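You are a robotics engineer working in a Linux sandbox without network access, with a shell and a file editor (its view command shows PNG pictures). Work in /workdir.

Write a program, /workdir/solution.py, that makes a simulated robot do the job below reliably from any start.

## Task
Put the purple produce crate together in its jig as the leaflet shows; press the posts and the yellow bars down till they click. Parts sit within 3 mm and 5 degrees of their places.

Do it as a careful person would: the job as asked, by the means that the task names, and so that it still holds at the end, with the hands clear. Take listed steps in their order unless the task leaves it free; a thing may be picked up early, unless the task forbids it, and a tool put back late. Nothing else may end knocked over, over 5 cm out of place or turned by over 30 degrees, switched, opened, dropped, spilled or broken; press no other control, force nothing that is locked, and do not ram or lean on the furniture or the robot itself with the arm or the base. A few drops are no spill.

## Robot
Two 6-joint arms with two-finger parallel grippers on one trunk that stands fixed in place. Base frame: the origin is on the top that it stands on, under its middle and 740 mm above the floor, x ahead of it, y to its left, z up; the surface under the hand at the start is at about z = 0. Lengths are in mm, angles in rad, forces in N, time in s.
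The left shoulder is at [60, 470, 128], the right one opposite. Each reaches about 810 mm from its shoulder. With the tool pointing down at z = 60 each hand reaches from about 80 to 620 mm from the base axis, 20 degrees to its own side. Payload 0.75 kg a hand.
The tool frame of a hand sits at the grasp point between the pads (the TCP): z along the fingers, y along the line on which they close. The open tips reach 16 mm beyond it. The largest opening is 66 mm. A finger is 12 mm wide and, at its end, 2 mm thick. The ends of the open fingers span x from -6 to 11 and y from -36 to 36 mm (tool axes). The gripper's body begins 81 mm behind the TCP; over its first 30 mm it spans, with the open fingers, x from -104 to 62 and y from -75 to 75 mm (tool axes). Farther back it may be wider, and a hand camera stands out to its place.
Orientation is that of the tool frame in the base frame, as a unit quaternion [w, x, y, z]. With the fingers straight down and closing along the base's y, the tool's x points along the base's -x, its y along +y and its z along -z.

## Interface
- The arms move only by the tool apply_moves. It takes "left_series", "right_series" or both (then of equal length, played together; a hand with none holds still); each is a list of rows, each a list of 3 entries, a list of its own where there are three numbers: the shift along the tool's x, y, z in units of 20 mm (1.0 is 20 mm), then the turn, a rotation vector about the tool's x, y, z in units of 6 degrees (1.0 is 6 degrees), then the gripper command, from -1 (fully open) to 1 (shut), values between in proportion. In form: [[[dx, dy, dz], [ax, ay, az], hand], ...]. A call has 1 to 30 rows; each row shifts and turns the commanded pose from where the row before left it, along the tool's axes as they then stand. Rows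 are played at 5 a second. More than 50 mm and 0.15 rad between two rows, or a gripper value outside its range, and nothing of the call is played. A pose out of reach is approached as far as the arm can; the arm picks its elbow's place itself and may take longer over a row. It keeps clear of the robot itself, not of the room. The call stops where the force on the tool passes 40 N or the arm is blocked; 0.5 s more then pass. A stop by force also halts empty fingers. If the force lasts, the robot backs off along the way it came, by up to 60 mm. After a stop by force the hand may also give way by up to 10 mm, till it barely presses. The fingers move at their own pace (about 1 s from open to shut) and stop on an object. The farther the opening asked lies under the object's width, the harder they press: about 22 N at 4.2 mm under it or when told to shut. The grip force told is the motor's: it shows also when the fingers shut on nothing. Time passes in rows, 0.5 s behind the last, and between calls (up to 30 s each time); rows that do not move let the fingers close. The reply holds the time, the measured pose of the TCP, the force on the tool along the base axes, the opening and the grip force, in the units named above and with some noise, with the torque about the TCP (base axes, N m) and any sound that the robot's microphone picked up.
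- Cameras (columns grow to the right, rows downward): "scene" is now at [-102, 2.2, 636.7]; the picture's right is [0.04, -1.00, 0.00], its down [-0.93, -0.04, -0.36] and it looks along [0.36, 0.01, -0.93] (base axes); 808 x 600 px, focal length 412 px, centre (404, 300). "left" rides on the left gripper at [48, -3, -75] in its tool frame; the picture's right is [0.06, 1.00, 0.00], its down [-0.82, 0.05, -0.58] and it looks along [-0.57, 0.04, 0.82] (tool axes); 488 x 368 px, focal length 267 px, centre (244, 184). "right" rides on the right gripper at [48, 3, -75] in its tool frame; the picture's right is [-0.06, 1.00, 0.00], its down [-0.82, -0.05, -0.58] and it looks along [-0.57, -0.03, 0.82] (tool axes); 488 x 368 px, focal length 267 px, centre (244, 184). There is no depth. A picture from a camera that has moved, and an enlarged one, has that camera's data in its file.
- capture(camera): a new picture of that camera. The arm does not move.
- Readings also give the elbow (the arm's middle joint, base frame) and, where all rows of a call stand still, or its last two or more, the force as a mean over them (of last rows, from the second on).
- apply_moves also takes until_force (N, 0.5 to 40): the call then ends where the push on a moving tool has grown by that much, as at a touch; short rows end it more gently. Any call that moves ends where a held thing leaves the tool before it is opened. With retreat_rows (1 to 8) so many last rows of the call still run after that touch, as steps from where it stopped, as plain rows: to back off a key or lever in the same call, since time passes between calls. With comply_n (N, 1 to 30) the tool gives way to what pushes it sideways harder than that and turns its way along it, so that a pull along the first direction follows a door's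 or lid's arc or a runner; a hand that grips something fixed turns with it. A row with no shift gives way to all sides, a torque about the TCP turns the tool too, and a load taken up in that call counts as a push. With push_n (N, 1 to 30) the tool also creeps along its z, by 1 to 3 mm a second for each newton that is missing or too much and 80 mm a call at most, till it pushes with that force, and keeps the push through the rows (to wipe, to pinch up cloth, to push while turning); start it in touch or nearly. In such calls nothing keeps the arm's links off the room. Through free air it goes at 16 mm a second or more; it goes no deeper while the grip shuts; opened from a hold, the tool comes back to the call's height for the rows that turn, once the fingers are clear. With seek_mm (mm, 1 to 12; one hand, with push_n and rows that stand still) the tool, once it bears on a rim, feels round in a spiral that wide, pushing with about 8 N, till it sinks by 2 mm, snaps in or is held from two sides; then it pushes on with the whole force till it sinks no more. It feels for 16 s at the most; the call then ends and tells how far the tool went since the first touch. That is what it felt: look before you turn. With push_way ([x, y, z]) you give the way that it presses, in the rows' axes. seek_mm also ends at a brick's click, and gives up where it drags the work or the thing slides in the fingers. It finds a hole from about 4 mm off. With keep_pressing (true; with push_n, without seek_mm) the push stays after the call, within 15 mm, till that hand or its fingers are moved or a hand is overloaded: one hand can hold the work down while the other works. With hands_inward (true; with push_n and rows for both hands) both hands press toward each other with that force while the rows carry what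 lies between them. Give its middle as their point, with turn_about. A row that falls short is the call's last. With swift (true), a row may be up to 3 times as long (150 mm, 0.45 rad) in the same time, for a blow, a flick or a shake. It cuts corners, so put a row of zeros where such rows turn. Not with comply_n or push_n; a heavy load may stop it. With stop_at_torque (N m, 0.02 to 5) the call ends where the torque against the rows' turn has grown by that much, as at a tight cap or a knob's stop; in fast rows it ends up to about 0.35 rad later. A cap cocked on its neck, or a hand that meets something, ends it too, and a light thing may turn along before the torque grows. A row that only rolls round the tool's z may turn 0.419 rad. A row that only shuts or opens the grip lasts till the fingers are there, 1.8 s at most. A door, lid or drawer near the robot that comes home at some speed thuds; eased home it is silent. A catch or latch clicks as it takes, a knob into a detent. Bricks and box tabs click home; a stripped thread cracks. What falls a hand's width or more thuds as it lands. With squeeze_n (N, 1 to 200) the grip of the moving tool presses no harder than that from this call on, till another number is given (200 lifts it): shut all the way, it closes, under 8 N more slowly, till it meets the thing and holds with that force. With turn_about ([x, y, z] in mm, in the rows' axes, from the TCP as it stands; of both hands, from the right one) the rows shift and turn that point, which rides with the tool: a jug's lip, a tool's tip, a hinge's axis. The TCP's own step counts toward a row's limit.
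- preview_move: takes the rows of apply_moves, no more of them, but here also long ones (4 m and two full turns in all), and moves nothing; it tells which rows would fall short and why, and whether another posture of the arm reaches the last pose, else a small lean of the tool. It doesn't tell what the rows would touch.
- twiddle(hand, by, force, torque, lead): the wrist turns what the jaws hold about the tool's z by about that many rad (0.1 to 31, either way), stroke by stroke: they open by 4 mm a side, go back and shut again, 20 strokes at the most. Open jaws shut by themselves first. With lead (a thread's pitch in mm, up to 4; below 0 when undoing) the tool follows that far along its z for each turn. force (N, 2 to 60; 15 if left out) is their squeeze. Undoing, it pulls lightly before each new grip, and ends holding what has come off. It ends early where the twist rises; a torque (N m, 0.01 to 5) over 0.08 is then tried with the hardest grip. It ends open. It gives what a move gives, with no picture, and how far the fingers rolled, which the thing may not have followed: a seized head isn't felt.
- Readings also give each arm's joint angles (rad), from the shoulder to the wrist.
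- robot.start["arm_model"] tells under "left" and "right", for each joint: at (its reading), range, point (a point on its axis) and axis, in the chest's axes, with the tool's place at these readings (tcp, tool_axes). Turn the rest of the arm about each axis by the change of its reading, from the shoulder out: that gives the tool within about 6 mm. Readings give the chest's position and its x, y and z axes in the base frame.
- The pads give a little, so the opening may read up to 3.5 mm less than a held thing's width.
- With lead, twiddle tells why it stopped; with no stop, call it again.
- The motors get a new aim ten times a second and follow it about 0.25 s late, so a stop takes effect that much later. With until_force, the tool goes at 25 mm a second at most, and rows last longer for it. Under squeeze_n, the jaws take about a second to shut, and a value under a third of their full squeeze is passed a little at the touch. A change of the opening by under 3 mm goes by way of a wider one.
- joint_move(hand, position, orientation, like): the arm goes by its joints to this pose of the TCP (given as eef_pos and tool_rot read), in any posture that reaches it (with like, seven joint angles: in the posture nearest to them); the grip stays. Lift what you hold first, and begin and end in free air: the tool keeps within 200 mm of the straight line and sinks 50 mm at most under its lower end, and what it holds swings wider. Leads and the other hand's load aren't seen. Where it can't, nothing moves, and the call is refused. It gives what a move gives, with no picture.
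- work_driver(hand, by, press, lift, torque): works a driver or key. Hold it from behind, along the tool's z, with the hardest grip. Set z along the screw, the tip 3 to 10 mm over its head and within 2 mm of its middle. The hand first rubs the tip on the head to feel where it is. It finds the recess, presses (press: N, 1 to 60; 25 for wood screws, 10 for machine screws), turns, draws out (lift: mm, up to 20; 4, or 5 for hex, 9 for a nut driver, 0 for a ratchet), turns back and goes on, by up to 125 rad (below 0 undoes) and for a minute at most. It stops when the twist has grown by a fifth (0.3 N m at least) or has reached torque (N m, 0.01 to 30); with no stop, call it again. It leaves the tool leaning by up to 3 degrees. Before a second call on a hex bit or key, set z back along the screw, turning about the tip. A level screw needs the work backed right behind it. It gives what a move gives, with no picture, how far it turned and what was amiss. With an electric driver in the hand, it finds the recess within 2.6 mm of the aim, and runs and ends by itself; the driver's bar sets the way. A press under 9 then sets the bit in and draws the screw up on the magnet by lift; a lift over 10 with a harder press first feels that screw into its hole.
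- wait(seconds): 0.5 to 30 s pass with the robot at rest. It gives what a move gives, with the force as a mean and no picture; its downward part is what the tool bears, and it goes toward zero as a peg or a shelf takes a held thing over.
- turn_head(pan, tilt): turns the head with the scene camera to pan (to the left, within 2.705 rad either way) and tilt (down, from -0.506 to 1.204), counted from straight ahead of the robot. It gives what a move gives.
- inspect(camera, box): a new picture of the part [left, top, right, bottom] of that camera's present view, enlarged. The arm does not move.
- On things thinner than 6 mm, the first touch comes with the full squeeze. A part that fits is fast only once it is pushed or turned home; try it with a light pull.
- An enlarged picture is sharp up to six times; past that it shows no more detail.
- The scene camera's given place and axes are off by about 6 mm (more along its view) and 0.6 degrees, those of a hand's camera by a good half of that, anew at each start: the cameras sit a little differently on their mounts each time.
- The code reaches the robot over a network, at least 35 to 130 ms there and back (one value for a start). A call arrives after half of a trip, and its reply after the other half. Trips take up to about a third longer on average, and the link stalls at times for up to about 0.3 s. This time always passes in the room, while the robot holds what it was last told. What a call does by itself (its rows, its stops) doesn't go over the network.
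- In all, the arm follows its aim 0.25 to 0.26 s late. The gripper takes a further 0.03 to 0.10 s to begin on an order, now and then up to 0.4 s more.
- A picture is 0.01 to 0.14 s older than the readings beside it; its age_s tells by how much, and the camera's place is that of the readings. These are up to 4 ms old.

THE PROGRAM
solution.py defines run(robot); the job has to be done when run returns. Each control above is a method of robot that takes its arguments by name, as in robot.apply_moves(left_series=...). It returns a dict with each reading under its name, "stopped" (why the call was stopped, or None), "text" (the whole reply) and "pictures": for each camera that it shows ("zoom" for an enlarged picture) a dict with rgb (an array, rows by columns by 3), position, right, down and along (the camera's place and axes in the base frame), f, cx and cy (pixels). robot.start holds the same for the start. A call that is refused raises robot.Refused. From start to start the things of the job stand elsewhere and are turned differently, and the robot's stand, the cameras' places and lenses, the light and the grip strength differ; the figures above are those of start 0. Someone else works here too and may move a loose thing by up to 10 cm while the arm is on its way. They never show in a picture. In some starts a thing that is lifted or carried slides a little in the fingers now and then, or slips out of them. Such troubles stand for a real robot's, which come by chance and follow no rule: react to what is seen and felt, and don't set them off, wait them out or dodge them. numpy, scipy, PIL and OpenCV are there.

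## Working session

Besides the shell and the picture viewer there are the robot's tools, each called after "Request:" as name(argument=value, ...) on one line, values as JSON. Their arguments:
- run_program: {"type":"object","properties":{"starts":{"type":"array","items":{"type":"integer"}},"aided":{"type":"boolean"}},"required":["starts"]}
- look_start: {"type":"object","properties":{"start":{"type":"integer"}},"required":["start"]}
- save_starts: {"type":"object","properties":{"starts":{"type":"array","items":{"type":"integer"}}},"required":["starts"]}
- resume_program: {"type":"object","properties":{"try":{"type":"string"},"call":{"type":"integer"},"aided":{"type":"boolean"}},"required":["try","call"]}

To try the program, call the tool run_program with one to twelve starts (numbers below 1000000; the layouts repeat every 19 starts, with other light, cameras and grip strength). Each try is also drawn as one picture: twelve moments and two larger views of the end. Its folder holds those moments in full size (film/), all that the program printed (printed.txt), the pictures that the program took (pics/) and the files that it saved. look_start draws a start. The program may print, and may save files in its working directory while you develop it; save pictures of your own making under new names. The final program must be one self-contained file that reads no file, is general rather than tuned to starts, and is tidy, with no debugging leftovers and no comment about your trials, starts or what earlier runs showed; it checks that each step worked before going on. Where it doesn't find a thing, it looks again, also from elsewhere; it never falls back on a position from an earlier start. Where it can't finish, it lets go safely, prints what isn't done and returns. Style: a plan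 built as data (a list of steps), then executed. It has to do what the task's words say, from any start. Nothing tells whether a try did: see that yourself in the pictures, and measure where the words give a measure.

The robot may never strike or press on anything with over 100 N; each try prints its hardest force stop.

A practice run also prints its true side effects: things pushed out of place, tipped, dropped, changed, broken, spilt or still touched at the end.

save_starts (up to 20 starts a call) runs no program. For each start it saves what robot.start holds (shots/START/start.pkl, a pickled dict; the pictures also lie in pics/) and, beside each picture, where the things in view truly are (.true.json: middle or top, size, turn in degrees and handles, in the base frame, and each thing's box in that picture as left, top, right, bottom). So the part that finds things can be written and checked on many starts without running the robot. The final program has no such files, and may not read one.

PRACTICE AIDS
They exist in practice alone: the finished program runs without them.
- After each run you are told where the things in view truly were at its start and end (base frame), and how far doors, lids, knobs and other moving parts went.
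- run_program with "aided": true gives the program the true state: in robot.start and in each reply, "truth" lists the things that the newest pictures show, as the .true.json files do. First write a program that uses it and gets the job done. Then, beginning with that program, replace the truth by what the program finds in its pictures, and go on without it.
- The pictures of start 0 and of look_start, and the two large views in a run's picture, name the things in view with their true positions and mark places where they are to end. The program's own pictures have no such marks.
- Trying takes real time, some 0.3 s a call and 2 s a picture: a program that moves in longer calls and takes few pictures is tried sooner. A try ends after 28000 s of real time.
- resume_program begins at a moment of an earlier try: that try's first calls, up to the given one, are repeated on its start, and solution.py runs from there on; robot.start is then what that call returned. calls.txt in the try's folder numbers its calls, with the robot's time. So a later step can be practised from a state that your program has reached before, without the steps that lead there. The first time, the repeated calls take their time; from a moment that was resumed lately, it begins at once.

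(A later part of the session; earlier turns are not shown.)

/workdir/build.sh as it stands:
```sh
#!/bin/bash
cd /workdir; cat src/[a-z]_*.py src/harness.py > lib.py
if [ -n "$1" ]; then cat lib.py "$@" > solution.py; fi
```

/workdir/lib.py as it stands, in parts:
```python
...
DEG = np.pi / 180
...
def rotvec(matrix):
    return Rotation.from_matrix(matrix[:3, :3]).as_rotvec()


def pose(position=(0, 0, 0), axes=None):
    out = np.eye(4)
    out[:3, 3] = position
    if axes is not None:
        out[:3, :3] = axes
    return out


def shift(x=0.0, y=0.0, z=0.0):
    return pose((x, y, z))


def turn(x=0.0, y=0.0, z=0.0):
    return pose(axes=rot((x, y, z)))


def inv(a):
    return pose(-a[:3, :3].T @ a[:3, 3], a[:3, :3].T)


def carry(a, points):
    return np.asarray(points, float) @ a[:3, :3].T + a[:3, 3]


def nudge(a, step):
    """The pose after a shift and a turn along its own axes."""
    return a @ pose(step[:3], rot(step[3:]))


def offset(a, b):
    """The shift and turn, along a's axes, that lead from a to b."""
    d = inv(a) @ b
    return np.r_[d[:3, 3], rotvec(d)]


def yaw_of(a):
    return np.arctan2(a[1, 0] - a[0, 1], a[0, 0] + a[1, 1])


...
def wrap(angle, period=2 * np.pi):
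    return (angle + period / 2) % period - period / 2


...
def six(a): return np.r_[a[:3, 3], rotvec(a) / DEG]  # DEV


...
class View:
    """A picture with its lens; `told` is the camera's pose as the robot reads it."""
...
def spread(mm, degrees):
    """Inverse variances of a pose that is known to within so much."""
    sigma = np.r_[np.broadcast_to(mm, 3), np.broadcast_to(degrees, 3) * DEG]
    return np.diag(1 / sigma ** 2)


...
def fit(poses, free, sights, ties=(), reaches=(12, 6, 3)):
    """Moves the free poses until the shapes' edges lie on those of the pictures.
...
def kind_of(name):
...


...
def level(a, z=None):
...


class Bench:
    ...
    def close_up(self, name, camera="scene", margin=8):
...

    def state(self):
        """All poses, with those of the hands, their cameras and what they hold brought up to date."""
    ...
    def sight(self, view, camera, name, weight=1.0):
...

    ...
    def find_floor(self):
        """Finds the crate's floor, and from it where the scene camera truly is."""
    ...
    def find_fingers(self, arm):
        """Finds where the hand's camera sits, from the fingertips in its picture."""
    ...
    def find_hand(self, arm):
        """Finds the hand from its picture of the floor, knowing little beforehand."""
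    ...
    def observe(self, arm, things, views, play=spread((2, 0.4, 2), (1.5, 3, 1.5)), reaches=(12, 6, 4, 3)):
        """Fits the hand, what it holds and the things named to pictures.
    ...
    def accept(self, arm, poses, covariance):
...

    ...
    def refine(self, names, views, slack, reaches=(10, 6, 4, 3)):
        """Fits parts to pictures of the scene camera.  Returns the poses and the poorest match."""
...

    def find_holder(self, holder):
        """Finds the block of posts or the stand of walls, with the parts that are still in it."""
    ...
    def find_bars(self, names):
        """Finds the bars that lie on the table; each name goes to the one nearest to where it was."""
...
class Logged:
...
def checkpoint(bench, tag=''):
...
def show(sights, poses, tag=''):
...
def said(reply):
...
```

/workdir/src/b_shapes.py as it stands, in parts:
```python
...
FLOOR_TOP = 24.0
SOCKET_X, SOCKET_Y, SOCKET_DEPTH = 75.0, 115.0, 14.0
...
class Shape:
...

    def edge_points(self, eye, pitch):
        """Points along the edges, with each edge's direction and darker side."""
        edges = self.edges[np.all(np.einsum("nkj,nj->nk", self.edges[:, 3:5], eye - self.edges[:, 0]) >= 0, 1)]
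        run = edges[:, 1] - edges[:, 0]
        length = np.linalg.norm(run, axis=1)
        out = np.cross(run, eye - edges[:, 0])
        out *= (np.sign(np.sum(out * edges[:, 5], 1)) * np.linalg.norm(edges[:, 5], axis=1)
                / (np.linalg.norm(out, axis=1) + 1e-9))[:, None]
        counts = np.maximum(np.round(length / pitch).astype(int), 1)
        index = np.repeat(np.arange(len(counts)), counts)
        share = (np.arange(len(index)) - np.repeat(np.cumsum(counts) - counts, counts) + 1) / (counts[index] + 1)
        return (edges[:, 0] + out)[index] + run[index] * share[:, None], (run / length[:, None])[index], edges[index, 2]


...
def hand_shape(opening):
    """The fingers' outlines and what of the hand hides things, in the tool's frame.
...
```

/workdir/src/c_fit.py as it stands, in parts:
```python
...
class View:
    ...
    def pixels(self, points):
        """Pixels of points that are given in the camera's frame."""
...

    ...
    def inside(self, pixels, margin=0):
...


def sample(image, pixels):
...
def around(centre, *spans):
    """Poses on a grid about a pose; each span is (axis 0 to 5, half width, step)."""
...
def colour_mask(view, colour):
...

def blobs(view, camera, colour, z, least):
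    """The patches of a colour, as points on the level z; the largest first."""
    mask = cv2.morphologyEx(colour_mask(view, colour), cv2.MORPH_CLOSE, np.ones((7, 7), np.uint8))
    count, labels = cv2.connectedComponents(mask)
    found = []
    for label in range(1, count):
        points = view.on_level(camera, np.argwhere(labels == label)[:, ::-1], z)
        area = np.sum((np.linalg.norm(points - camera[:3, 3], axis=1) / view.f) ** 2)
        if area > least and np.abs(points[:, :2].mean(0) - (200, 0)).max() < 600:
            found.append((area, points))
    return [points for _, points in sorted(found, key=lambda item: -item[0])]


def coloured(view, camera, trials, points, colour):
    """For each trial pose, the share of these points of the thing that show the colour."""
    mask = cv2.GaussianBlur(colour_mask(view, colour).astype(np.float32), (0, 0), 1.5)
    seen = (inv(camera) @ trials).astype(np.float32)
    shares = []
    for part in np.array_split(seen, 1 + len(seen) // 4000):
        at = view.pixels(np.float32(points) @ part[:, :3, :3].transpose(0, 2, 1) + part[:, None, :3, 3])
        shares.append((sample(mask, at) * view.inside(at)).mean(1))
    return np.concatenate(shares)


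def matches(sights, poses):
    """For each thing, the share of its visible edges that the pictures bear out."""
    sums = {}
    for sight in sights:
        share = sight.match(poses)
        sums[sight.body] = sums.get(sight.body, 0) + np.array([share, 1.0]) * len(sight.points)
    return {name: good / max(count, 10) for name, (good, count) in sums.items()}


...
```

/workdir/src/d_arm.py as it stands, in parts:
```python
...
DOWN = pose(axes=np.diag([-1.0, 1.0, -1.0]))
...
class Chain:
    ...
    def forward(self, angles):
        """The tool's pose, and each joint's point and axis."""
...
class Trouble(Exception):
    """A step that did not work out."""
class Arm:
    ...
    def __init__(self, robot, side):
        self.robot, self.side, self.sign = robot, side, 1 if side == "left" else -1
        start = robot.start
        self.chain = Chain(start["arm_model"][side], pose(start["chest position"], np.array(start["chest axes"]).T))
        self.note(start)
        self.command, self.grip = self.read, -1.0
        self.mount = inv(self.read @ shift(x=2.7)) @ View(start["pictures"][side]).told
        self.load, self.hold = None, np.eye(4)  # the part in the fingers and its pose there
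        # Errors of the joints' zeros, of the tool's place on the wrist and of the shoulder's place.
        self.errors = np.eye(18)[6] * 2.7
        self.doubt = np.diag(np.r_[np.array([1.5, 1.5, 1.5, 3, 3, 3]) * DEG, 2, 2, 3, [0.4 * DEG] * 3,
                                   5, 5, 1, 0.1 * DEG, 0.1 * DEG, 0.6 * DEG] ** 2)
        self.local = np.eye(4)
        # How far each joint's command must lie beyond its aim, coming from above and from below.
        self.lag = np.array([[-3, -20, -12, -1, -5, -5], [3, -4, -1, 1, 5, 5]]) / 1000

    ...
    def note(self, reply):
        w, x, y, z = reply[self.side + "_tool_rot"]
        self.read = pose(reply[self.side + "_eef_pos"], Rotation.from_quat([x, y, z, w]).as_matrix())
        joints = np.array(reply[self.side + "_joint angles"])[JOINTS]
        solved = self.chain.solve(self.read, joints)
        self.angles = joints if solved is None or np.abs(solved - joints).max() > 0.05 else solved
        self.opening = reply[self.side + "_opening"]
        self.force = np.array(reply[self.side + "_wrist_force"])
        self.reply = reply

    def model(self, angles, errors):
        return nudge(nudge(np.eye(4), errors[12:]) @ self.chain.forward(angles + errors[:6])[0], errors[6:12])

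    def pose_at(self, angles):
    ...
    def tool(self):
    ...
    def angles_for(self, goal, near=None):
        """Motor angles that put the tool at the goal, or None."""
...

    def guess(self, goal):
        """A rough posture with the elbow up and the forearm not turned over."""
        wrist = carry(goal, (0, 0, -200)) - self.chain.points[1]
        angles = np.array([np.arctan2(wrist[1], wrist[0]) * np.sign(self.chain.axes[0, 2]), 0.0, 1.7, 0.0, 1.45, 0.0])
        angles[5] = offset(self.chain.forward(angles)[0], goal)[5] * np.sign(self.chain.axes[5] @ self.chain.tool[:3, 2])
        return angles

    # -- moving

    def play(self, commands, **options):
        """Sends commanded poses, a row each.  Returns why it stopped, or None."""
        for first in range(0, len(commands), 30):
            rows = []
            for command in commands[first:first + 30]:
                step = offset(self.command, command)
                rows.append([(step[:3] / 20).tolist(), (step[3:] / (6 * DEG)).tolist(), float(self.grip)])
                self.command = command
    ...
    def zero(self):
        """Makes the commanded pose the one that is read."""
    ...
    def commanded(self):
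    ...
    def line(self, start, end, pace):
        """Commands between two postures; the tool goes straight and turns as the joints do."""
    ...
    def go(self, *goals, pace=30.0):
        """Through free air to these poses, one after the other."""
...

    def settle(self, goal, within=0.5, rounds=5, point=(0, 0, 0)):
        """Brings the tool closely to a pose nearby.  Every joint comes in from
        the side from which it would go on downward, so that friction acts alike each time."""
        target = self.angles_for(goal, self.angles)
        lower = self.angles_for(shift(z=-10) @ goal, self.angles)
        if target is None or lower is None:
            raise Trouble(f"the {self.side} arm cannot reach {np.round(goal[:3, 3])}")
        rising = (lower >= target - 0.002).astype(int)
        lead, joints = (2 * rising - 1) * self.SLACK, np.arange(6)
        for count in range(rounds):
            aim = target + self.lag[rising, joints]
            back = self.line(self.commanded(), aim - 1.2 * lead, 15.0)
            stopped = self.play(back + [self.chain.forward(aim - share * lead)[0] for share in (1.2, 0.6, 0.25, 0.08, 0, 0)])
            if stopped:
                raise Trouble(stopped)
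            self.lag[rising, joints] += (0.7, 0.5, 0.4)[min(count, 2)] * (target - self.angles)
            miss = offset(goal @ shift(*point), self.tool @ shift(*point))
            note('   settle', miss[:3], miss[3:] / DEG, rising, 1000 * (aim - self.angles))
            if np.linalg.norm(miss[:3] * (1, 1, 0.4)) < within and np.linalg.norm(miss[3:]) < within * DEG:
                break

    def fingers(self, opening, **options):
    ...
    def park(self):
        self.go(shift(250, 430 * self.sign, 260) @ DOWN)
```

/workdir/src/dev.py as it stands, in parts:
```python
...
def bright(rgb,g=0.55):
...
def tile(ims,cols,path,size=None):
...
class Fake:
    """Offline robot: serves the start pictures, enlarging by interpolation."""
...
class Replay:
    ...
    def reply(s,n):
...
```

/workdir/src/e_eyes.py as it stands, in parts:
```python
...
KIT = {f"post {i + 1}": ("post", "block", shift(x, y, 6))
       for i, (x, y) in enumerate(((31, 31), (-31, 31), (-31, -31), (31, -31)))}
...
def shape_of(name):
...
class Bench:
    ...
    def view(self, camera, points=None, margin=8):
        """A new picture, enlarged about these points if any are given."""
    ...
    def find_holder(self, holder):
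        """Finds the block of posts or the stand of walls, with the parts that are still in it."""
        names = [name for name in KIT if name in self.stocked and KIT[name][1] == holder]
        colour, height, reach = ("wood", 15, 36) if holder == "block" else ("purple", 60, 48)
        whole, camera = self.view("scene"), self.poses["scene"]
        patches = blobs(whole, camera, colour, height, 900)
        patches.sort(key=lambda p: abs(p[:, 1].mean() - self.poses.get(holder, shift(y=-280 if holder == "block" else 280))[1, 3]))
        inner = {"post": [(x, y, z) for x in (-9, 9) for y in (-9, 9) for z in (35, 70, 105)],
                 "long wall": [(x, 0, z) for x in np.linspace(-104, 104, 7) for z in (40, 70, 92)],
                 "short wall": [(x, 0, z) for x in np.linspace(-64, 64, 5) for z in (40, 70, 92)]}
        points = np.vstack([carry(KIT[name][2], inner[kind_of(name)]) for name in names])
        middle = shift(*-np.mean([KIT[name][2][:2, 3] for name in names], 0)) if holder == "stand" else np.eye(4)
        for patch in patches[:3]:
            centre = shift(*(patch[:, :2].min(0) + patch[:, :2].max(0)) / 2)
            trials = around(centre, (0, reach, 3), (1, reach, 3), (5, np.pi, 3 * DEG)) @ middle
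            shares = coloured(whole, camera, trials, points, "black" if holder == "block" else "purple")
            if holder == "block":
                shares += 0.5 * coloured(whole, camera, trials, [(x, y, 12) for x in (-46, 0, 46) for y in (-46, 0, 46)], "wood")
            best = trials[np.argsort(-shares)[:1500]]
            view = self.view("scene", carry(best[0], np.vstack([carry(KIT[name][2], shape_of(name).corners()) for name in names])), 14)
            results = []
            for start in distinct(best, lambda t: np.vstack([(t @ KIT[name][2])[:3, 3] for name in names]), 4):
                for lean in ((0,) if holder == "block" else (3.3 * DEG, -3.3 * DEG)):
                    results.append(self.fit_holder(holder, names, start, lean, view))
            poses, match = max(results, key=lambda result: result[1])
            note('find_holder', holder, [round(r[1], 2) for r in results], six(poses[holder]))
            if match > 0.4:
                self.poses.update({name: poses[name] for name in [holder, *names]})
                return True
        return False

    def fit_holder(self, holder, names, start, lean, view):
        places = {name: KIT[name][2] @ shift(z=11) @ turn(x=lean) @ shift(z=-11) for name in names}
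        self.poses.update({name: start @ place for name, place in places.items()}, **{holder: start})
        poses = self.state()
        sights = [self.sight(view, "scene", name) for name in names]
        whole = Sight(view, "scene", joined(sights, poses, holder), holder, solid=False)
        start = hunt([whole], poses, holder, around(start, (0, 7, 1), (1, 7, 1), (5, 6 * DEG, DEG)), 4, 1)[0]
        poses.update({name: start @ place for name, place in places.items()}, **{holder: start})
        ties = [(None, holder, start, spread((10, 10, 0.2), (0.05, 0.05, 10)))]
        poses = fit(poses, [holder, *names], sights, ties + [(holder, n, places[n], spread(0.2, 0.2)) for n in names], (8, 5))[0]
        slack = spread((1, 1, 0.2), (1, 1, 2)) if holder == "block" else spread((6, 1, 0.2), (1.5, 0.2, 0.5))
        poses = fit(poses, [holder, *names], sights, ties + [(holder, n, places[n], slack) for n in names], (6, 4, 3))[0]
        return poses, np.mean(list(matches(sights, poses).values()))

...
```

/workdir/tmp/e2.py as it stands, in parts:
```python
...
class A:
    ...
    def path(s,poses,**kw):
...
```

```bash
cd /workdir; cat runs/008_start0/log.txt
```

```text
[9 6s] find_holder block [0.84, 0.84, 0.84, 0.84] [ 294.08 -213.02   -0.02   -0.     -0.     13.86]
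[9 6s] floor True True
[10 6s] find_fingers right 0.91 [-3.09 -2.03 -7.93  0.04 -0.1   0.28]
[12 13s] find_hand right 0.91 [-3.49  1.63  2.03  2.05 -0.29 -1.1 ]
[14 18s] find_hand right 0.89 [ 1.68  0.06  0.08 -0.12 -0.2   0.09]
[16 21s] find_hand right 0.92 [ 0.44  0.09 -0.08  0.01  0.09  0.03]
[20 28s] hover {'post 1': 0.81, 'post 2': 0.0, 'post 3': 0.78, 'post 4': 0.86} [-0.06 -1.37  0.08  0.14 -0.28 -0.09] [ 0.11  0.11 -0.    0.01  0.06  0.08]
[22 32s]    settle [ 0.07 -0.22  0.64] [-0.1  -0.02  0.15] [1 1 1 1 0 1] [ 3.95 -3.54 -4.02 -0.28 -1.11  3.88]
[23 32s] at {'post 1': 0.76, 'post 2': 0.28, 'post 3': 0.86, 'post 4': 0.89} [ 0.04 -0.11  0.06 -0.03  0.09  0.25] [ 0.03  0.04  0.   -0.01  0.05  0.13]
[23 32s] miss [ 0.19 -0.38  0.71 -0.14  0.02  0.53]
[24 33s] open 23.2 [ -0.33   0.27  74.1    0.83 179.98   0.23]
[28 41s]    settle [ 0.32 -0.13 -0.36] [-0.06 -0.21 -0.02] [1 1 1 1 0 1] [ 0.28 -1.23 -4.94  3.77 -1.18 -0.2 ]
[30 41s] over 1 {'floor': 0.95, 'post 1': 0.83} [-1.61  0.23 12.08  0.55  0.15  0.36] floor [ 0.07 -0.03  0.   -0.    0.   -0.02] hold [-0.61 -0.03 -0.03  0.49  0.29  0.15] tool [ 0.55  0.37  0.25 -0.    0.07 -0.17] sd [1.07 0.95 1.36]
[30 41s] over 2 {'floor': 0.94, 'post 1': 0.87} [-1.45  0.12 12.06  0.64 -0.06  1.07] floor [ 0.02  0.01  0.   -0.    0.    0.02] hold [-0.56  0.03  0.15  0.46  0.17  0.75] tool [ 0.54  0.04  0.45 -0.13 -0.02 -0.31] sd [0.4  0.23 1.1 ]
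[31 44s]    settle [ 1.71  0.58 -0.23] [-0.08  0.18 -0.06] [1 1 1 1 0 1] [-1.09 -1.86 -3.78 -0.99 -1.4   1.14]
[32 46s]    settle [-0.01  1.81  0.75] [-0.21 -0.27 -0.07] [1 1 1 1 0 1] [-4.21 -4.65 -3.03  4.45  4.73 -3.23]
[33 48s]    settle [-0.65 -0.59 -0.01] [0.16 0.17 0.06] [1 1 1 1 0 1] [ 1.68 -4.55 -1.83 -0.43 -1.99  2.91]
[35 48s] over 1 {'floor': 0.97, 'post 1': 0.84} [ 0.82 -0.71  4.96 -0.16  0.22 -0.16] floor [-0.02  0.01 -0.    0.   -0.   -0.01] hold [-0.04 -0.02 -0.06 -0.    0.07 -0.1 ] tool [-0.16 -0.05 -0.01  0.01 -0.02  0.01] sd [1.05 0.88 1.32]
[35 48s] over 2 {'floor': 0.94, 'post 1': 0.89} [ 0.83 -0.76  5.05 -0.2   0.2  -0.1 ] floor [-0.02  0.04  0.   -0.    0.    0.02] hold [-0.02 -0.03 -0.05 -0.02  0.05 -0.04] tool [-0.2  -0.07 -0.09  0.02 -0.03 -0.02] sd [0.39 0.21 1.05]
[35 48s] == checkpoint 
[36 50s]    settle [-1.44 -0.41 -0.16] [-0.03 -0.14  0.09] [1 1 1 1 0 1] [ 1.7  -2.28 -4.16  3.68  1.    0.45]
[37 53s]    settle [ 0.89 -0.61  0.16] [0.31 0.2  0.09] [1 1 1 1 0 1] [ 0.73 -5.61 -0.61  0.28 -5.49 -0.4 ]
[38 55s]    settle [0.31 0.43 0.12] [-0.16 -0.13  0.08] [1 1 1 1 0 1] [-1.53 -2.88 -4.31  3.58  1.54 -4.58]
[38 55s] == checkpoint 
[38 55s] before [ 1.21  1.93  3.87  0.15 -0.14 -0.08] [0.6 0.3 1.9]
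[39 56s] down 1 [ 1.09  1.62  2.08  0.15 -0.13 -0.07] [0.4 0.3 1.8] 
[40 56s] down 2 [ 1.17  1.81  0.08  0.15 -0.13 -0.06] [0.6 0.8 3.7] 
[41 57s] down 3 [ 0.96  1.16 -0.73  0.04 -0.13 -0.06] [ 0.7 -0.9  7.1] 
[42 58s] down 4 [ 0.86  1.31 -1.02  0.16 -0.12 -0.06] [ 0.7 -1.6 14.1] 
[43 59s] down 5 [ 0.71  1.39 -1.33  0.15 -0.01 -0.06] [-0.1 -1.8 16.1] 
[44 59s] down 6 [  0.41   1.46 -10.14  -0.07   0.01  -0.01] [ 0.  -0.5  1.2] 
[45 60s] up [ 0.01 -1.09 -9.45 -0.64  0.13 -0.03] [ 1.   1.6 -3.6]
[46 62s] seek [  0.05   0.11 -13.76  -0.64   0.14  -0.12] [0.5 2.5 4.5] the right tool went since the first touch: [-0.1, 0.2, -1.1] | heard: snap | stopped in row 3 (right hand): it sank and bears again, or is held from two sides; the commanded pose is now the measured one
[48 62s] {'floor': 0.96, 'post 1': 0.86} [  0.24  -0.   -13.56  -0.09  -0.24   0.19] floor [ 0.28  0.68  0.   -0.    0.   -0.08] [ 0.29  0.34  0.52  0.36 -0.25  0.11]
[48 62s] == checkpoint 
```

```bash
cd /workdir; python3 - <<'E'
p='/workdir/src/c_fit.py'; s=open(p).read()
a=s.index('def coloured('); b=s.index('def matches(')
s=s[:a]+'''def coloured(view, camera, trials, points, colour):
    """For each trial pose, the share of these points of the thing that show the colour."""
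    mask = cv2.GaussianBlur(colour_mask(view, colour).astype(np.float32), (0, 0), 1.5)
    seen = (inv(camera) @ trials).astype(np.float32)
    shares = []
    for part in np.array_split(seen, 1 + len(seen) // 4000):
        at = view.pixels(np.float32(points) @ part[:, :3, :3].transpose(0, 2, 1) + part[:, None, :3, 3])
        shares.append((sample(mask, at) * view.inside(at)).mean(1))
    return np.concatenate(shares)


'''+s[b:]
open(p,'w').write(s)
p='/workdir/src/e_eyes.py'; s=open(p).read()
s=s.replace('''            best = trials[np.argsort(-shares)[:1500]]
''','''            else:
                beyond = [carry(KIT[name][2], (end * (shape_of(name).boxes[0, 1, 0] + 6), 0, 90)) for name in names for end in (1, -1)]
                shares -= 0.3 * coloured(whole, camera, trials, beyond, "purple")
            best = trials[np.argsort(-shares)[:1500]]
''')
s=s.replace("around(start, (0, 7, 1), (1, 7, 1), (5, 6 * DEG, DEG)), 4, 1)[0]","around(start, (0, 7 if holder == \"block\" else 14, 1), (1, 7, 1), (5, 6 * DEG, DEG)), 4, 1)[0]")
open(p,'w').write(s)
E
./build.sh; (python3 tmp/t11.py 0 10 > tmp/o1.txt & python3 tmp/t11.py 10 19 > tmp/o2.txt; wait); cat tmp/o1.txt tmp/o2.txt | grep -v find_bar | cut -c1-170
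```

```text
find_holder block [0.87, 0.87, 0.87, 0.87] [ 297.54 -217.73   -0.     -0.      0.     13.92]
find_holder stand [0.31, 0.29, 0.4, 0.43, 0.51, 0.3, 0.32, 0.26] [235.43 276.5   -0.01  -0.     0.    13.03]
0 [True, True, True, True] [ 0.8  1.5  1.   1.7 44.2  0.4 44.4  0.8  0.7  0.7] 5
find_holder block [0.71, 0.71, 0.71, 0.71] [ 207.6  -308.35   -0.     -0.      0.     26.74]
find_holder stand [0.65, 0.39, 0.65, 0.39, 0.65, 0.39, 0.65, 0.39] [156.78 277.68  -0.01  -0.     0.    22.27]
1 [True, True, True, True] [3.6 3.3 3.4 3.7 0.3 0.4 1.1 0.6 3.1 2.8] 5
find_holder block [0.68, 0.68, 0.69, 0.68] [ 273.92 -306.02   -0.     -0.      0.     64.57]
find_holder stand [0.48, 0.36, 0.41, 0.36, 0.44, 0.3, 0.46, 0.31] [174.43 301.23   0.    -0.     0.    15.17]
2 [True, True, True, True] [ 1.3  1.5  1.2  1.2  9.  14.1 19.5 20.8  0.6  1.6] 5
find_holder block [0.71, 0.71, 0.71, 0.71] [ 333.93 -282.41   -0.     -0.      0.    -94.79]
find_holder stand [0.63, 0.42, 0.63, 0.42, 0.63, 0.42, 0.63, 0.42] [134.47 272.08  -0.     0.     0.    11.46]
3 [True, True, True, True] [0.6 0.3 0.5 0.3 1.7 1.8 0.9 1.  1.5 0.5] 5
find_holder block [0.82, 0.82, 0.82, 0.82] [ 213.47 -301.33   -0.      0.     -0.      2.32]
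find_holder stand [0.67, 0.48, 0.67, 0.48, 0.67, 0.48, 0.67, 0.48] [272.55 298.5   -0.01  -0.     0.     1.99]
4 [True, True, True, True] [0.7 0.7 0.8 0.8 0.8 0.7 1.3 1.3 0.1 0.6] 5
find_holder block [0.83, 0.83, 0.83, 0.83] [ 210.99 -297.1    -0.      0.      0.     97.  ]
find_holder stand [0.65, 0.48, 0.65, 0.48, 0.65, 0.48, 0.65, 0.48] [ 94.01 269.47  -0.02   0.     0.   -11.02]
5 [True, True, True, True] [1.2 1.2 1.5 1.4 2.1 3.7 2.  1.3 1.  0.9] 5
find_holder block [0.82, 0.82, 0.82, 0.82] [ 235.92 -216.36   -0.     -0.      0.     -0.51]
find_holder stand [0.72, 0.47, 0.72, 0.48, 0.72, 0.48, 0.72, 0.47] [218.87 264.47  -0.01  -0.     0.     4.65]
6 [True, True, True, True] [1.1 1.3 1.4 1.3 0.6 0.9 0.5 0.4 0.6 0.4] 5
find_holder block [0.74, 0.74, 0.74, 0.74] [ 262.38 -266.02   -0.      0.     -0.    -61.1 ]
find_holder stand [0.86, 0.58, 0.86, 0.58, 0.86, 0.58, 0.86, 0.51] [245.32 303.2   -0.     0.     0.    35.49]
7 [True, True, True, True] [1.3 1.6 1.7 1.2 0.3 0.4 0.4 0.6 1.4 0.7] 5
find_holder block [0.86, 0.86, 0.86, 0.86] [ 213.49 -319.18   -0.      0.      0.   -179.46]
find_holder stand [0.68, 0.44, 0.68, 0.44, 0.68, 0.44, 0.68, 0.44] [121.71 266.88  -0.01   0.     0.     2.68]
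8 [True, True, True, True] [0.1 0.4 0.5 0.5 0.5 0.8 0.6 0.5 1.2 0.6] 5
find_holder block [0.8, 0.8, 0.8, 0.8] [ 277.91 -223.52   -0.     -0.     -0.   -163.71]
find_holder stand [0.64, 0.43, 0.64, 0.43, 0.64, 0.43, 0.64, 0.42] [ 78.27 285.5   -0.01  -0.     0.     5.83]
9 [True, True, True, True] [1.7 1.2 1.1 1.7 2.2 1.  0.8 0.5 0.9 0.9] 5
find_holder block [0.82, 0.82, 0.82, 0.82] [ 247.92 -270.89   -0.      0.      0.   -176.43]
find_holder stand [0.81, 0.4, 0.81, 0.4, 0.81, 0.4, 0.81, 0.4] [121.99 291.59  -0.     0.     0.    35.54]
10 [True, True, True, True] [1.1 1.1 1.2 0.3 1.1 0.5 1.1 1.5 0.8 0.4] 5
find_holder block [0.78, 0.78, 0.78, 0.78] [ 255.12 -314.36   -0.     -0.     -0.    116.77]
find_holder stand [0.85, 0.47, 0.85, 0.51, 0.53, 0.34, 0.53, 0.35] [263.85 320.77  -0.    -0.     0.    29.15]
11 [True, True, True, True] [0.2 0.5 0.7 0.7 0.6 1.3 1.5 1.8 0.7 0.5] 5
find_holder block [0.68, 0.68, 0.68, 0.68] [ 306.84 -231.48   -0.      0.      0.    167.12]
find_holder stand [0.64, 0.52, 0.64, 0.51, 0.64, 0.51, 0.64, 0.51] [181.85 266.72  -0.02  -0.     0.   -10.43]
12 [True, True, True, True] [2.1 2.4 1.8 1.6 0.9 1.1 0.8 0.8 1.  1.1] 5
find_holder block [0.75, 0.75, 0.75, 0.75] [ 214.09 -305.97   -0.     -0.     -0.   -117.72]
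find_holder stand [0.67, 0.5, 0.67, 0.5, 0.67, 0.5, 0.67, 0.5] [230.32 281.63  -0.01   0.     0.    -5.33]
13 [True, True, True, True] [0.7 0.7 0.6 1.3 1.8 2.  1.5 0.9 0.2 0.5] 5
find_holder block [0.73, 0.73, 0.74, 0.73] [ 297.49 -292.56   -0.01    0.     -0.    -74.27]
find_holder stand [0.71, 0.56, 0.41, 0.56, 0.71, 0.56, 0.71, 0.56] [236.48 316.45  -0.02   0.     0.   -19.73]
14 [True, True, True, True] [0.9 0.8 0.4 1.5 2.2 1.9 2.2 1.4 0.6 1.6] 5
find_holder block [0.89, 0.89, 0.89, 0.89] [ 324.91 -297.11    0.      0.     -0.    -70.34]
find_holder stand [0.71, 0.55, 0.71, 0.55, 0.71, 0.55, 0.71, 0.56] [294.99 288.04  -0.01   0.     0.    -6.42]
15 [True, True, True, True] [0.9 1.  0.6 0.3 0.8 0.1 0.4 2.1 0.5 0.9] 5
find_holder block [0.73, 0.73, 0.73, 0.73] [ 292.88 -227.31   -0.     -0.     -0.    -90.9 ]
find_holder stand [0.66, 0.44, 0.66, 0.44, 0.66, 0.44, 0.66, 0.43] [257.18 271.6   -0.01  -0.     0.    14.97]
16 [True, True, True, True] [1.3 1.  1.2 1.4 0.8 0.9 1.1 0.8 0.4 1.5] 5
find_holder block [0.86, 0.86, 0.86, 0.86] [ 258.71 -291.81   -0.      0.     -0.      2.08]
find_holder stand [0.71, 0.42, 0.71, 0.41, 0.71, 0.42, 0.71, 0.41] [210.26 273.16  -0.     0.    -0.     9.06]
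17 [True, True, True, True] [0.3 0.4 0.9 0.8 0.7 1.6 1.8 0.4 1.1 0.6] 5
find_holder block [0.79, 0.79, 0.79, 0.79] [ 214.67 -309.71   -0.      0.      0.     89.16]
find_holder stand [0.74, 0.56, 0.74, 0.56, 0.2, 0.2, 0.74, 0.56] [199.7  262.97  -0.03   0.     0.   -35.36]
18 [True, True, True, True] [1.9 2.  1.9 1.7 1.8 2.  2.2 2.  0.5 1.1] 5
```

```bash
cd /workdir; python3 - <<'E'
import sys; sys.path[:0]=['/workdir','/workdir/src']
from lib import *; from dev import *
ims=[]
for s in (0,2,14,18):
    v=View(Fake(s).start['pictures']['scene'])
    m=colour_mask(v,'purple')
    a=v.rgb[120:400,80:340]; b=np.dstack([m*255]*3)[120:400,80:340]
    ims+= [cv2.resize(bright(a),None,fx=1.5,fy=1.5),cv2.resize(b,None,fx=1.5,fy=1.5)]
tile(ims,4,'tmp/a.png')
E
```

```text
(no output)
```

View /workdir/tmp/a.png

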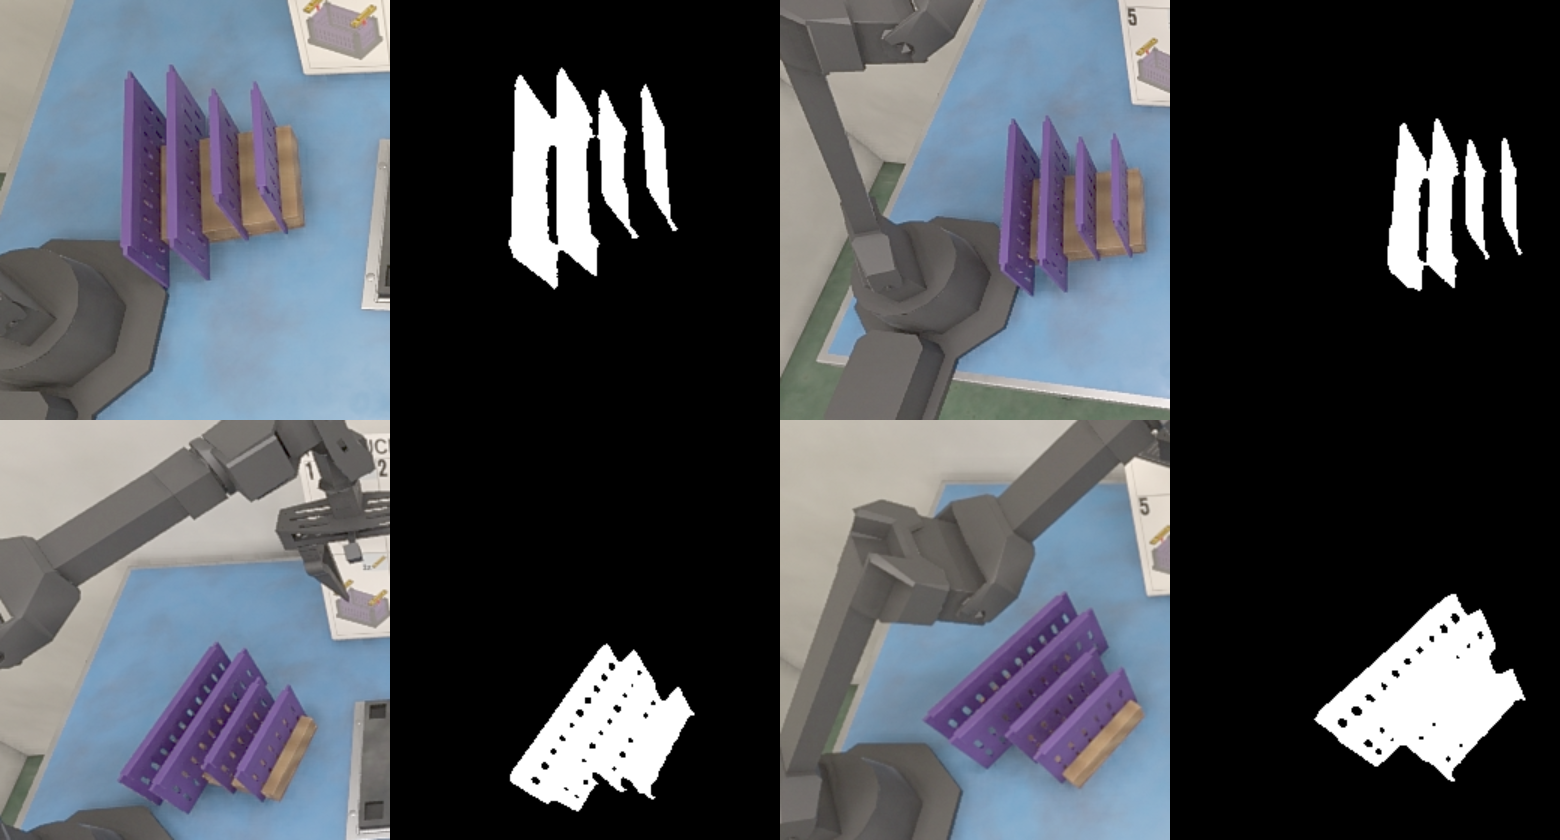

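```bash
cd /workdir; python3 - <<'E'
p='/workdir/src/c_fit.py'; s=open(p).read()
s=s.replace('''def blobs(view, camera, colour, z, least):
    """The patches of a colour, as points on the level z; the largest first."""
    mask = cv2.morphologyEx(colour_mask(view, colour), cv2.MORPH_CLOSE, np.ones((7, 7), np.uint8))
    count, labels = cv2.connectedComponents(mask)
''','''def blobs(view, camera, colour, z, least, gap=5):
    """The patches of a colour, as points on the level z; the largest first.
    Those within `gap` pixels of each other count as one."""
    mask = cv2.morphologyEx(colour_mask(view, colour), cv2.MORPH_OPEN, np.ones((2, 2), np.uint8))
    count, labels = cv2.connectedComponents(cv2.dilate(mask, np.ones((gap, gap), np.uint8)))
    labels *= mask
''')
open(p,'w').write(s)
p='/workdir/src/e_eyes.py'; s=open(p).read()
s=s.replace("blobs(whole, camera, colour, height, 900)","blobs(whole, camera, colour, height, 700, 29)")
s=s.replace("for lean in ((0,) if holder == \"block\" else (3.3 * DEG, -3.3 * DEG)):","for lean in ((0,) if holder == \"block\" else (3.3 * DEG, -3.3 * DEG)):")
s=s.replace("if match > 0.4:\n                self.poses.update({name: poses[name] for name in [holder","if match > 0.5:\n                self.poses.update({name: poses[name] for name in [holder")
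open(p,'w').write(s)
E
./build.sh; (python3 tmp/t11.py 0 10 q > tmp/o1.txt & python3 tmp/t11.py 10 19 q > tmp/o2.txt; wait); cat tmp/o1.txt tmp/o2.txt | grep -v find_bar | cut -c1-170
```

```text
0 [True, True, True, True] [1.7 0.8 1.5 1.  0.4 0.6 0.9 2.5 0.6 0.7] 5
1 [True, True, True, True] [3.4 3.6 3.6 3.3 0.3 0.4 1.  0.6 3.1 3.5] 5
2 [True, True, True, True] [1.2 1.3 1.5 1.1 0.5 0.6 0.5 1.1 0.6 1.5] 5
3 [True, True, True, True] [0.2 0.6 0.2 0.6 1.8 1.8 0.9 1.  1.7 0.5] 5
4 [True, True, True, True] [0.6 0.7 0.8 0.8 0.8 0.7 1.2 1.3 0.1 0.6] 5
5 [True, True, True, True] [1.2 1.5 1.4 1.2 2.1 3.8 2.  1.3 1.  0.9] 5
6 [True, True, True, True] [1.  1.3 1.4 1.3 0.6 0.9 0.5 0.4 0.7 0.4] 5
7 [True, True, True, True] [1.2 1.3 1.6 1.7 0.3 0.4 0.4 0.6 1.4 0.7] 5
8 [True, True, True, True] [0.1 0.4 0.5 0.5 0.5 0.8 0.8 0.5 1.2 0.6] 5
9 [True, True, True, True] [1.2 1.1 1.7 1.7 2.2 1.  0.8 0.5 0.9 0.9] 5
10 [True, True, True, True] [1.1 1.1 1.2 0.3 1.1 0.5 1.1 1.5 0.8 0.4] 5
11 [True, True, True, True] [0.2 0.5 0.7 0.7 0.6 1.3 1.3 1.7 0.6 0.5] 5
12 [True, True, True, True] [1.6 2.1 2.4 1.9 0.9 1.1 0.8 0.8 0.8 1.1] 5
13 [True, True, True, True] [0.6 1.3 0.7 0.7 1.8 2.  1.5 0.9 0.2 0.5] 5
14 [True, True, True, True] [0.8 0.3 1.4 0.8 2.2 1.9 2.2 1.4 0.6 1.6] 5
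15 [True, True, True, True] [0.3 0.9 1.  0.6 0.8 0.1 0.4 2.2 0.5 1. ] 5
16 [True, True, True, True] [1.4 1.1 1.3 1.5 0.8 1.  1.2 0.8 0.4 1.5] 5
17 [True, True, True, True] [0.4 0.9 0.8 0.3 0.6 1.6 1.8 0.4 1.1 0.6] 5
18 [True, True, True, True] [2.  2.  1.9 1.7 1.8 2.  2.2 2.  0.5 0.8] 5
```

```bash
cd /workdir; python3 - <<'E'
p='/workdir/src/d_arm.py'; s=open(p).read()
s=s.replace('''        self.reply = reply

''','''        self.reply = reply
        self.heard += str(reply.get("heard") or "")
        if reply.get("heard") or reply.get("stopped"): note('   said', said(reply))  # DEV

''')
s=s.replace('''        self.note(start)
''','''        self.heard = ""
        self.note(start)
''')
s=s.replace('''    def settle(self, goal''','''    def travel(self, goal):
        """Across to a pose, turning about the upright so that a load stays level."""
        start, end = self.tool, self.angles_for(goal)
        way = []
        if end is not None:
            swing = (end - self.angles) @ (1, 0, 0, 0, 0, -1)
            yaw = swing + wrap(yaw_of(goal @ inv(start)) - swing)
            rest = rotvec(inv(turn(z=yaw) @ start) @ goal)
            for share in (0.25, 0.5, 0.75):
                axes = (turn(z=yaw * share) @ start @ turn(*rest * share))[:3, :3]
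                way.append(pose(start[:3, 3] + share * (goal[:3, 3] - start[:3, 3]), axes))
        self.go(*[p for p in way if self.strain(p) < 10], goal)

    def glide(self, goal, pace=4.0, free=True, **options):
        """Straight to a pose nearby, first taking up the friction of the joints that reverse."""
        start, end = self.angles, self.angles_for(goal, self.angles)
        if end is None:
            raise Trouble(f"the {self.side} arm cannot reach {np.round(goal[:3, 3])}")
        moving, rising, joints = np.abs(end - start) > 0.004, (end > start).astype(int), np.arange(6)
        lag = np.where(moving, self.lag[rising, joints], self.commanded() - start)
        first = self.chain.forward(start + lag)[0]
        stopped = self.play([first] + self.line(start + lag, end + lag, pace), **options)
        miss = offset(goal, self.tool)
        note('   glide', miss[:3], miss[3:] / DEG, rising * 1 + moving - 1 - (~moving) * rising + (~moving) * 9, 1000 * (end + lag - self.angles), self.force)
        if free and not stopped:
            self.lag[rising, joints] += 0.5 * moving * (end - self.angles)
        return stopped

    def settle(self, goal''')
s=s.replace('''    # -- moving
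''','''    def strain(self, goal):
        """How awkward a pose is for the arm: near 0 if it is easy, infinite if out of reach."""
        angles = self.angles_for(goal)
        if angles is None or angles[4] < 0.2:
            return np.inf
        points = self.chain.forward(angles)[1]
        reach = np.linalg.norm(points[4] - points[1])
        excess = [(reach - 530) / 35, (230 - reach) / 30, (0.7 - angles[4]) / 0.25, (angles[4] - 1.9) / 0.15,
                  (abs(angles[5]) - 2.4) / 0.3, abs(angles[3]) / 1.2]
        return float(np.sum(np.maximum(excess, 0) ** 2))

    # -- moving
''')
open(p,'w').write(s)

p='/workdir/src/b_shapes.py'; s=open(p).read()
s=s.replace('''    def edge_points(''','''    def skin(self, pitch):
        """Points all over the boxes."""
        points = []
        for low, high in self.boxes:
            grid = np.stack(np.meshgrid(*[np.linspace(a, b, int((b - a) / pitch) + 2) for a, b in zip(low, high)]), -1).reshape(-1, 3)
            points.append(grid[np.any((grid == low) | (grid == high), 1)])
        return np.vstack(points)

    def distance(self, points):
        """How near the nearest of the points comes; below zero if it is inside."""
        beyond = np.maximum(self.boxes[:, 0] - points[:, None], points[:, None] - self.boxes[:, 1])
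        return (np.linalg.norm(np.maximum(beyond, 0), axis=2) + np.minimum(beyond.max(2), 0)).min()

    def edge_points(''')
open(p,'w').write(s)
E
cat > src/f_skills.py <<'E'


# ---------------------------------------------------------------- grasps

CLEAR = 146.0  # nothing on the table is this high, the leaflet aside
FLOOR_PLAY = spread((0.7, 0.7, 0.01), (0.01, 0.01, 0.3))
WIDTH = {"post": 24, "long wall": 10, "short wall": 10, "bar": 28}
OPENING = {"post": 42, "long wall": 34, "short wall": 34, "bar": 54}


def grasp(kind, along=0.0, tilt=0.0):
    """The tool's pose in the part's frame.  The hand's camera is on the -x side;
    a tilt leans the hand toward +x, so that the camera looks more steeply down."""
    height = {"post": 62, "bar": 3.5}.get(kind, 74)
    return shift(along, 0, height) @ turn(y=tilt * DEG) @ DOWN @ shift(z=-16)


def likenesses(kind):
    """The turns that leave a part looking the same."""
    return [turn(z=k * np.pi / 2) for k in range(0, 4, 1 if kind == "post" else 2)]


def raised(name, part, height=CLEAR):
    """The part set upright with its underside at this height."""
    return level(part, height)


class Fitter(Bench):
    """Handles the parts."""

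    # -- choosing

    def room(self, arm, tool, opening, name):
        """The least gap between the hand and all that it must not touch."""
        points = carry(tool, hand_shape(opening).skin(9))
        x, y, z = points.T
        gaps = [np.min(np.hypot(x + 0.157 * z, y) - np.where(z < 25, 45, 28)),  # the camera's pole
                np.min((345 + 0.72 * z - x) * 0.81 + 1000 * (z > 275))]  # the leaflet
        for other in self.arms.values():
            foot = other.chain.points[0]
            gaps.append(np.min(np.maximum(np.hypot(x - foot[0], y - foot[1]) - np.where(z < 85, 100, 65), z - 190)))
        poses = self.state()
        gaps += [shape_of(other).distance(carry(inv(poses[other]), points))
                 for other in [*KIT, "block", "stand"] if other in poses and other != name]
        return min(gaps)

    def cost(self, arm, name, part, hand, top):
        """How bad it is to hold a part so at this pose, and with its underside up to `top` over it."""
        strain = max(arm.strain(part @ hand), arm.strain(level(part, max(top, part[2, 3])) @ hand))
        if strain == np.inf:
            return strain
        gap = self.room(arm, part @ hand, OPENING[kind_of(name)], name)
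        return strain + (max(12 - gap, 0) / 5) ** 2

    def best_turn(self, arm, name, part, hand, top=CLEAR, watched=False):
        """The cheapest of a part's like poses, with its cost.  Where the scene camera
        is to watch, the hand's bulky side had better point away from it."""
        options = [part @ like for like in likenesses(kind_of(name))]
        costs = [self.cost(arm, name, p, hand, top) + watched * 0.5 * (1 + (p @ hand)[0, 0]) for p in options]
        return options[int(np.argmin(costs))], min(costs)

    # -- getting ready

    def calibrate(self, arm):
        """Learns the arm's errors from a few pictures of the crate's floor."""
        if not self.find_fingers(arm):
            note("no fingers")
        for x, y, yaw in ((0, 90, 90), (-60, 60, 0), (-20, 120, 45)):
            arm.travel(self.poses["floor"] @ shift(x, y * arm.sign, 190) @ turn(z=-arm.sign * yaw * DEG) @ DOWN)
            self.find_hand(arm)
        arm.park()

    # -- taking

    def aim_at(self, arm, name, reach):
        """Looks at a part with the hand's camera and puts the hand's pose right."""
        names = [n for n in self.stocked if KIT[n][1] == KIT[name][1]] if name in self.stocked else [name]
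        things = {n: spread((0.7, 0.7, 0.3), (0.7, 0.7, 1)) for n in names}
        poses, covariance, match = self.observe(arm, things, [(arm.side, self.view(arm.side))], reaches=(reach, 8, 5, 3))
        note('aim_at', name, match, 'tool', six(inv(arm.tool) @ poses[arm.side]), 'part', six(inv(self.poses[name]) @ poses[name]))
        if match[name] < 0.45:
            raise Trouble(f"{name} is not where it was")
        self.accept(arm, poses, covariance)

    def take(self, arm, name, hand):
        """Grips a part and lifts it clear."""
        kind = kind_of(name)
        self.poses[name] = part = self.best_turn(arm, name, self.poses[name], hand)[0]
        hover = shape_of(name).boxes[..., 2].max() - (hand @ shift(z=16))[2, 3] + (40 if kind == "bar" else 22)
        arm.grip = 1 - OPENING[kind] / 33
        above = part @ shift(z=hover) @ hand
        arm.travel(shift(z=max(CLEAR + 35 - above[2, 3], 0)) @ above)
        arm.go(above, pace=15)
        self.aim_at(arm, name, 18)
        arm.glide(self.poses[name] @ shift(z=hover - 14) @ hand)
        stopped = arm.glide(self.poses[name] @ hand, pace=6)
        if stopped:
            raise Trouble(stopped)
        self.aim_at(arm, name, 14)
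        if np.linalg.norm(offset(self.poses[name] @ hand, arm.tool)[:3]) > 1.8:
            arm.settle(self.poses[name] @ hand, 1.2, 2)
        arm.fingers(0)
        note('gripped', name, arm.opening, 'miss', six(inv(self.poses[name] @ hand) @ arm.tool))
        if not WIDTH[kind] - 4.5 < arm.opening < WIDTH[kind] + 2:
            raise Trouble(f"the fingers missed {name}")
        arm.load, arm.hold = name, inv(arm.tool) @ self.poses[name]
        arm.hold[1, 3] -= carry(arm.hold, (hand @ shift(z=10))[:3, 3])[1]
        self.stocked.discard(name)
        part = arm.tool @ arm.hold
        arm.glide(part @ shift(z=28) @ inv(arm.hold), free=True)
        self.check_hold(arm)
        arm.go(level(part @ shift(z=100), CLEAR) @ inv(arm.hold), pace=18)
        self.check_hold(arm)

    def check_hold(self, arm):
        if arm.opening < WIDTH[kind_of(arm.load)] - 5:
            raise Trouble(f"{arm.load} slipped out")

    # -- placing

    def measure(self, arm, place, points):
        """Finds how the held part stands to the crate.  The scene camera looks at these points of the part."""
        name = arm.load
        self.check_hold(arm)
        views = [(arm.side, self.view(arm.side)), ("scene", self.view("scene", carry(arm.tool @ arm.hold, points)))]
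        things = {"floor": FLOOR_PLAY, **{n: spread(0.3, 0.2) for n in self.placed}}
        poses, covariance, match = self.observe(arm, things, views)
        note('measure', name, match, '\n      at', six(inv(poses["floor"] @ place) @ poses[name]), 'hold', six(inv(arm.hold) @ inv(poses[arm.side]) @ poses[name]),
             'tool', six(inv(arm.tool) @ poses[arm.side]), 'floor', six(inv(self.poses["floor"]) @ poses["floor"])[[0, 1, 5]])
        if match[name] < 0.45 or match["floor"] < 0.45:
            raise Trouble(f"{name} is not seen in the hand")
        self.accept(arm, poses, covariance)

    def tool_for(self, arm, place):
        return self.poses["floor"] @ place @ inv(arm.hold)

    def miss(self, arm, place):
        return offset(self.poses["floor"] @ place, arm.tool @ arm.hold)

    def bring(self, arm, place):
        """Carries the held part over its place.  Returns that place, turned the handiest way."""
        floor = self.poses["floor"]
        part = self.best_turn(arm, arm.load, floor @ place, inv(arm.hold), watched=True)[0]
        arm.travel(level(part, CLEAR) @ inv(arm.hold))
        self.check_hold(arm)
        return inv(floor) @ part

    def let_go(self, arm, wider=18):
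        """Opens the fingers and draws the hand up."""
        name, part = arm.load, arm.tool @ arm.hold
        arm.fingers(WIDTH[kind_of(name)] + wider)
        arm.load, self.poses[name] = None, part
        arm.glide(shift(z=30) @ arm.tool, pace=6)
        arm.go(shift(z=max(CLEAR + 40 - arm.tool[2, 3], 20)) @ arm.tool, pace=20)

    def stand_post(self, arm, place):
        place = self.bring(arm, place)
        foot = [(x, y, z) for x in (-30, 30) for y in (-30, 30) for z in (-10, 40)]
        arm.go(self.tool_for(arm, place @ shift(z=20)), pace=18)
        self.measure(arm, place, foot)
        arm.settle(self.tool_for(arm, place @ shift(z=6)), 1.5, 2, arm.hold[:3, 3])
        arm.glide(self.tool_for(arm, place @ shift(z=-1.5)), pace=2, free=False)
        note('stood', six(nudge(np.eye(4), self.miss(arm, place))))
        name = arm.load
        self.let_go(arm, 30)
        self.poses[name] = level(self.poses[name], FLOOR_TOP)

    def seat_post(self, arm, place):
        name, place = arm.load, self.bring(arm, place)
        foot = [(x, y, z) for x in (-30, 30) for y in (-30, 30) for z in (-10, 40)]
        arm.go(self.tool_for(arm, place @ shift(z=SOCKET_DEPTH + 18)), pace=18)
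        self.measure(arm, place, foot)
        arm.settle(self.tool_for(arm, place @ shift(z=SOCKET_DEPTH + 5)), 0.8, 3, arm.hold[:3, 3])
        arm.heard = ""
        arm.play([arm.command] * 3, push_n=18, seek_mm=4)
        note('seated', six(nudge(np.eye(4), self.miss(arm, place))), arm.heard)
        if self.miss(arm, place)[2] > 3:
            raise Trouble("post not in")
        self.let_go(arm)
        self.placed[name] = place

    def inspect_part(self, name):
        self.state()
        view = self.close_up(name)
        poses = self.state()
        sights = [self.sight(view, "scene", n) for n in ["floor", *self.placed]]
        ties = [(None, "floor", poses["floor"], FLOOR_PLAY)]
        ties += [("floor", n, place, spread(2, 2) if n == name else spread(0.3, 0.2)) for n, place in self.placed.items()]
        poses = fit(poses, ["floor", *self.placed], sights, ties)[0]
        show(sights, poses, 'inspect')
        note('inspect', name, matches(sights, poses), six(inv(poses["floor"] @ self.placed[name]) @ poses[name]))
        self.poses["floor"] = poses["floor"]

    def do_post(self, x, y):
        left, right = self.arms["left"], self.arms["right"]
        if not self.find_holder("block"):
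            raise Trouble("no block")
        hand = grasp("post")
        names = [n for n in self.stocked if kind_of(n) == "post"]
        name = min(names, key=lambda n: self.best_turn(right, n, self.poses[n], hand)[1])
        self.take(right, name, hand)
        arm = right
        if y > 0:
            self.stand_post(right, shift(-SOCKET_X, np.clip(-self.poses["floor"][1, 3], -55, 55)))
            right.park()
            poses, match = self.refine([name], [self.close_up(name)], spread((3, 3, 0.1), (0.1, 0.1, 5)))
            note('standing', match, six(inv(self.poses[name]) @ poses[name]))
            self.poses[name] = poses[name]
            arm = left
            self.take(left, name, hand)
        self.seat_post(arm, shift(x, y, -SOCKET_DEPTH))
        arm.park()
        self.inspect_part(name)
E
cat > tmp/e6.py <<'E'
def run(robot):
    b=Fitter(Logged(robot)); L,R=b.arms['left'],b.arms['right']
    for a in (L,R): a.zero(); a.park()
    note('floor',b.find_floor(),b.find_holder('stand'),b.find_bars(['bar 1','bar 2']),b.find_holder('block'))
    b.calibrate(R); b.calibrate(L); checkpoint(b)
    try:
        for x,y in ((75,115),(-75,115),(75,-115),(-75,-115)):
            b.do_post(x,y); checkpoint(b)
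    except Trouble as t: print(t); note('TROUBLE',t)
E
sed -i 's/        self.go(shift(250, 430 \* self.sign, 260) @ DOWN)/        self.travel(shift(250, 430 * self.sign, 260) @ DOWN)/' src/d_arm.py
./build.sh tmp/e6.py; python3 -c "import solution"
```

```text
(no output)
```

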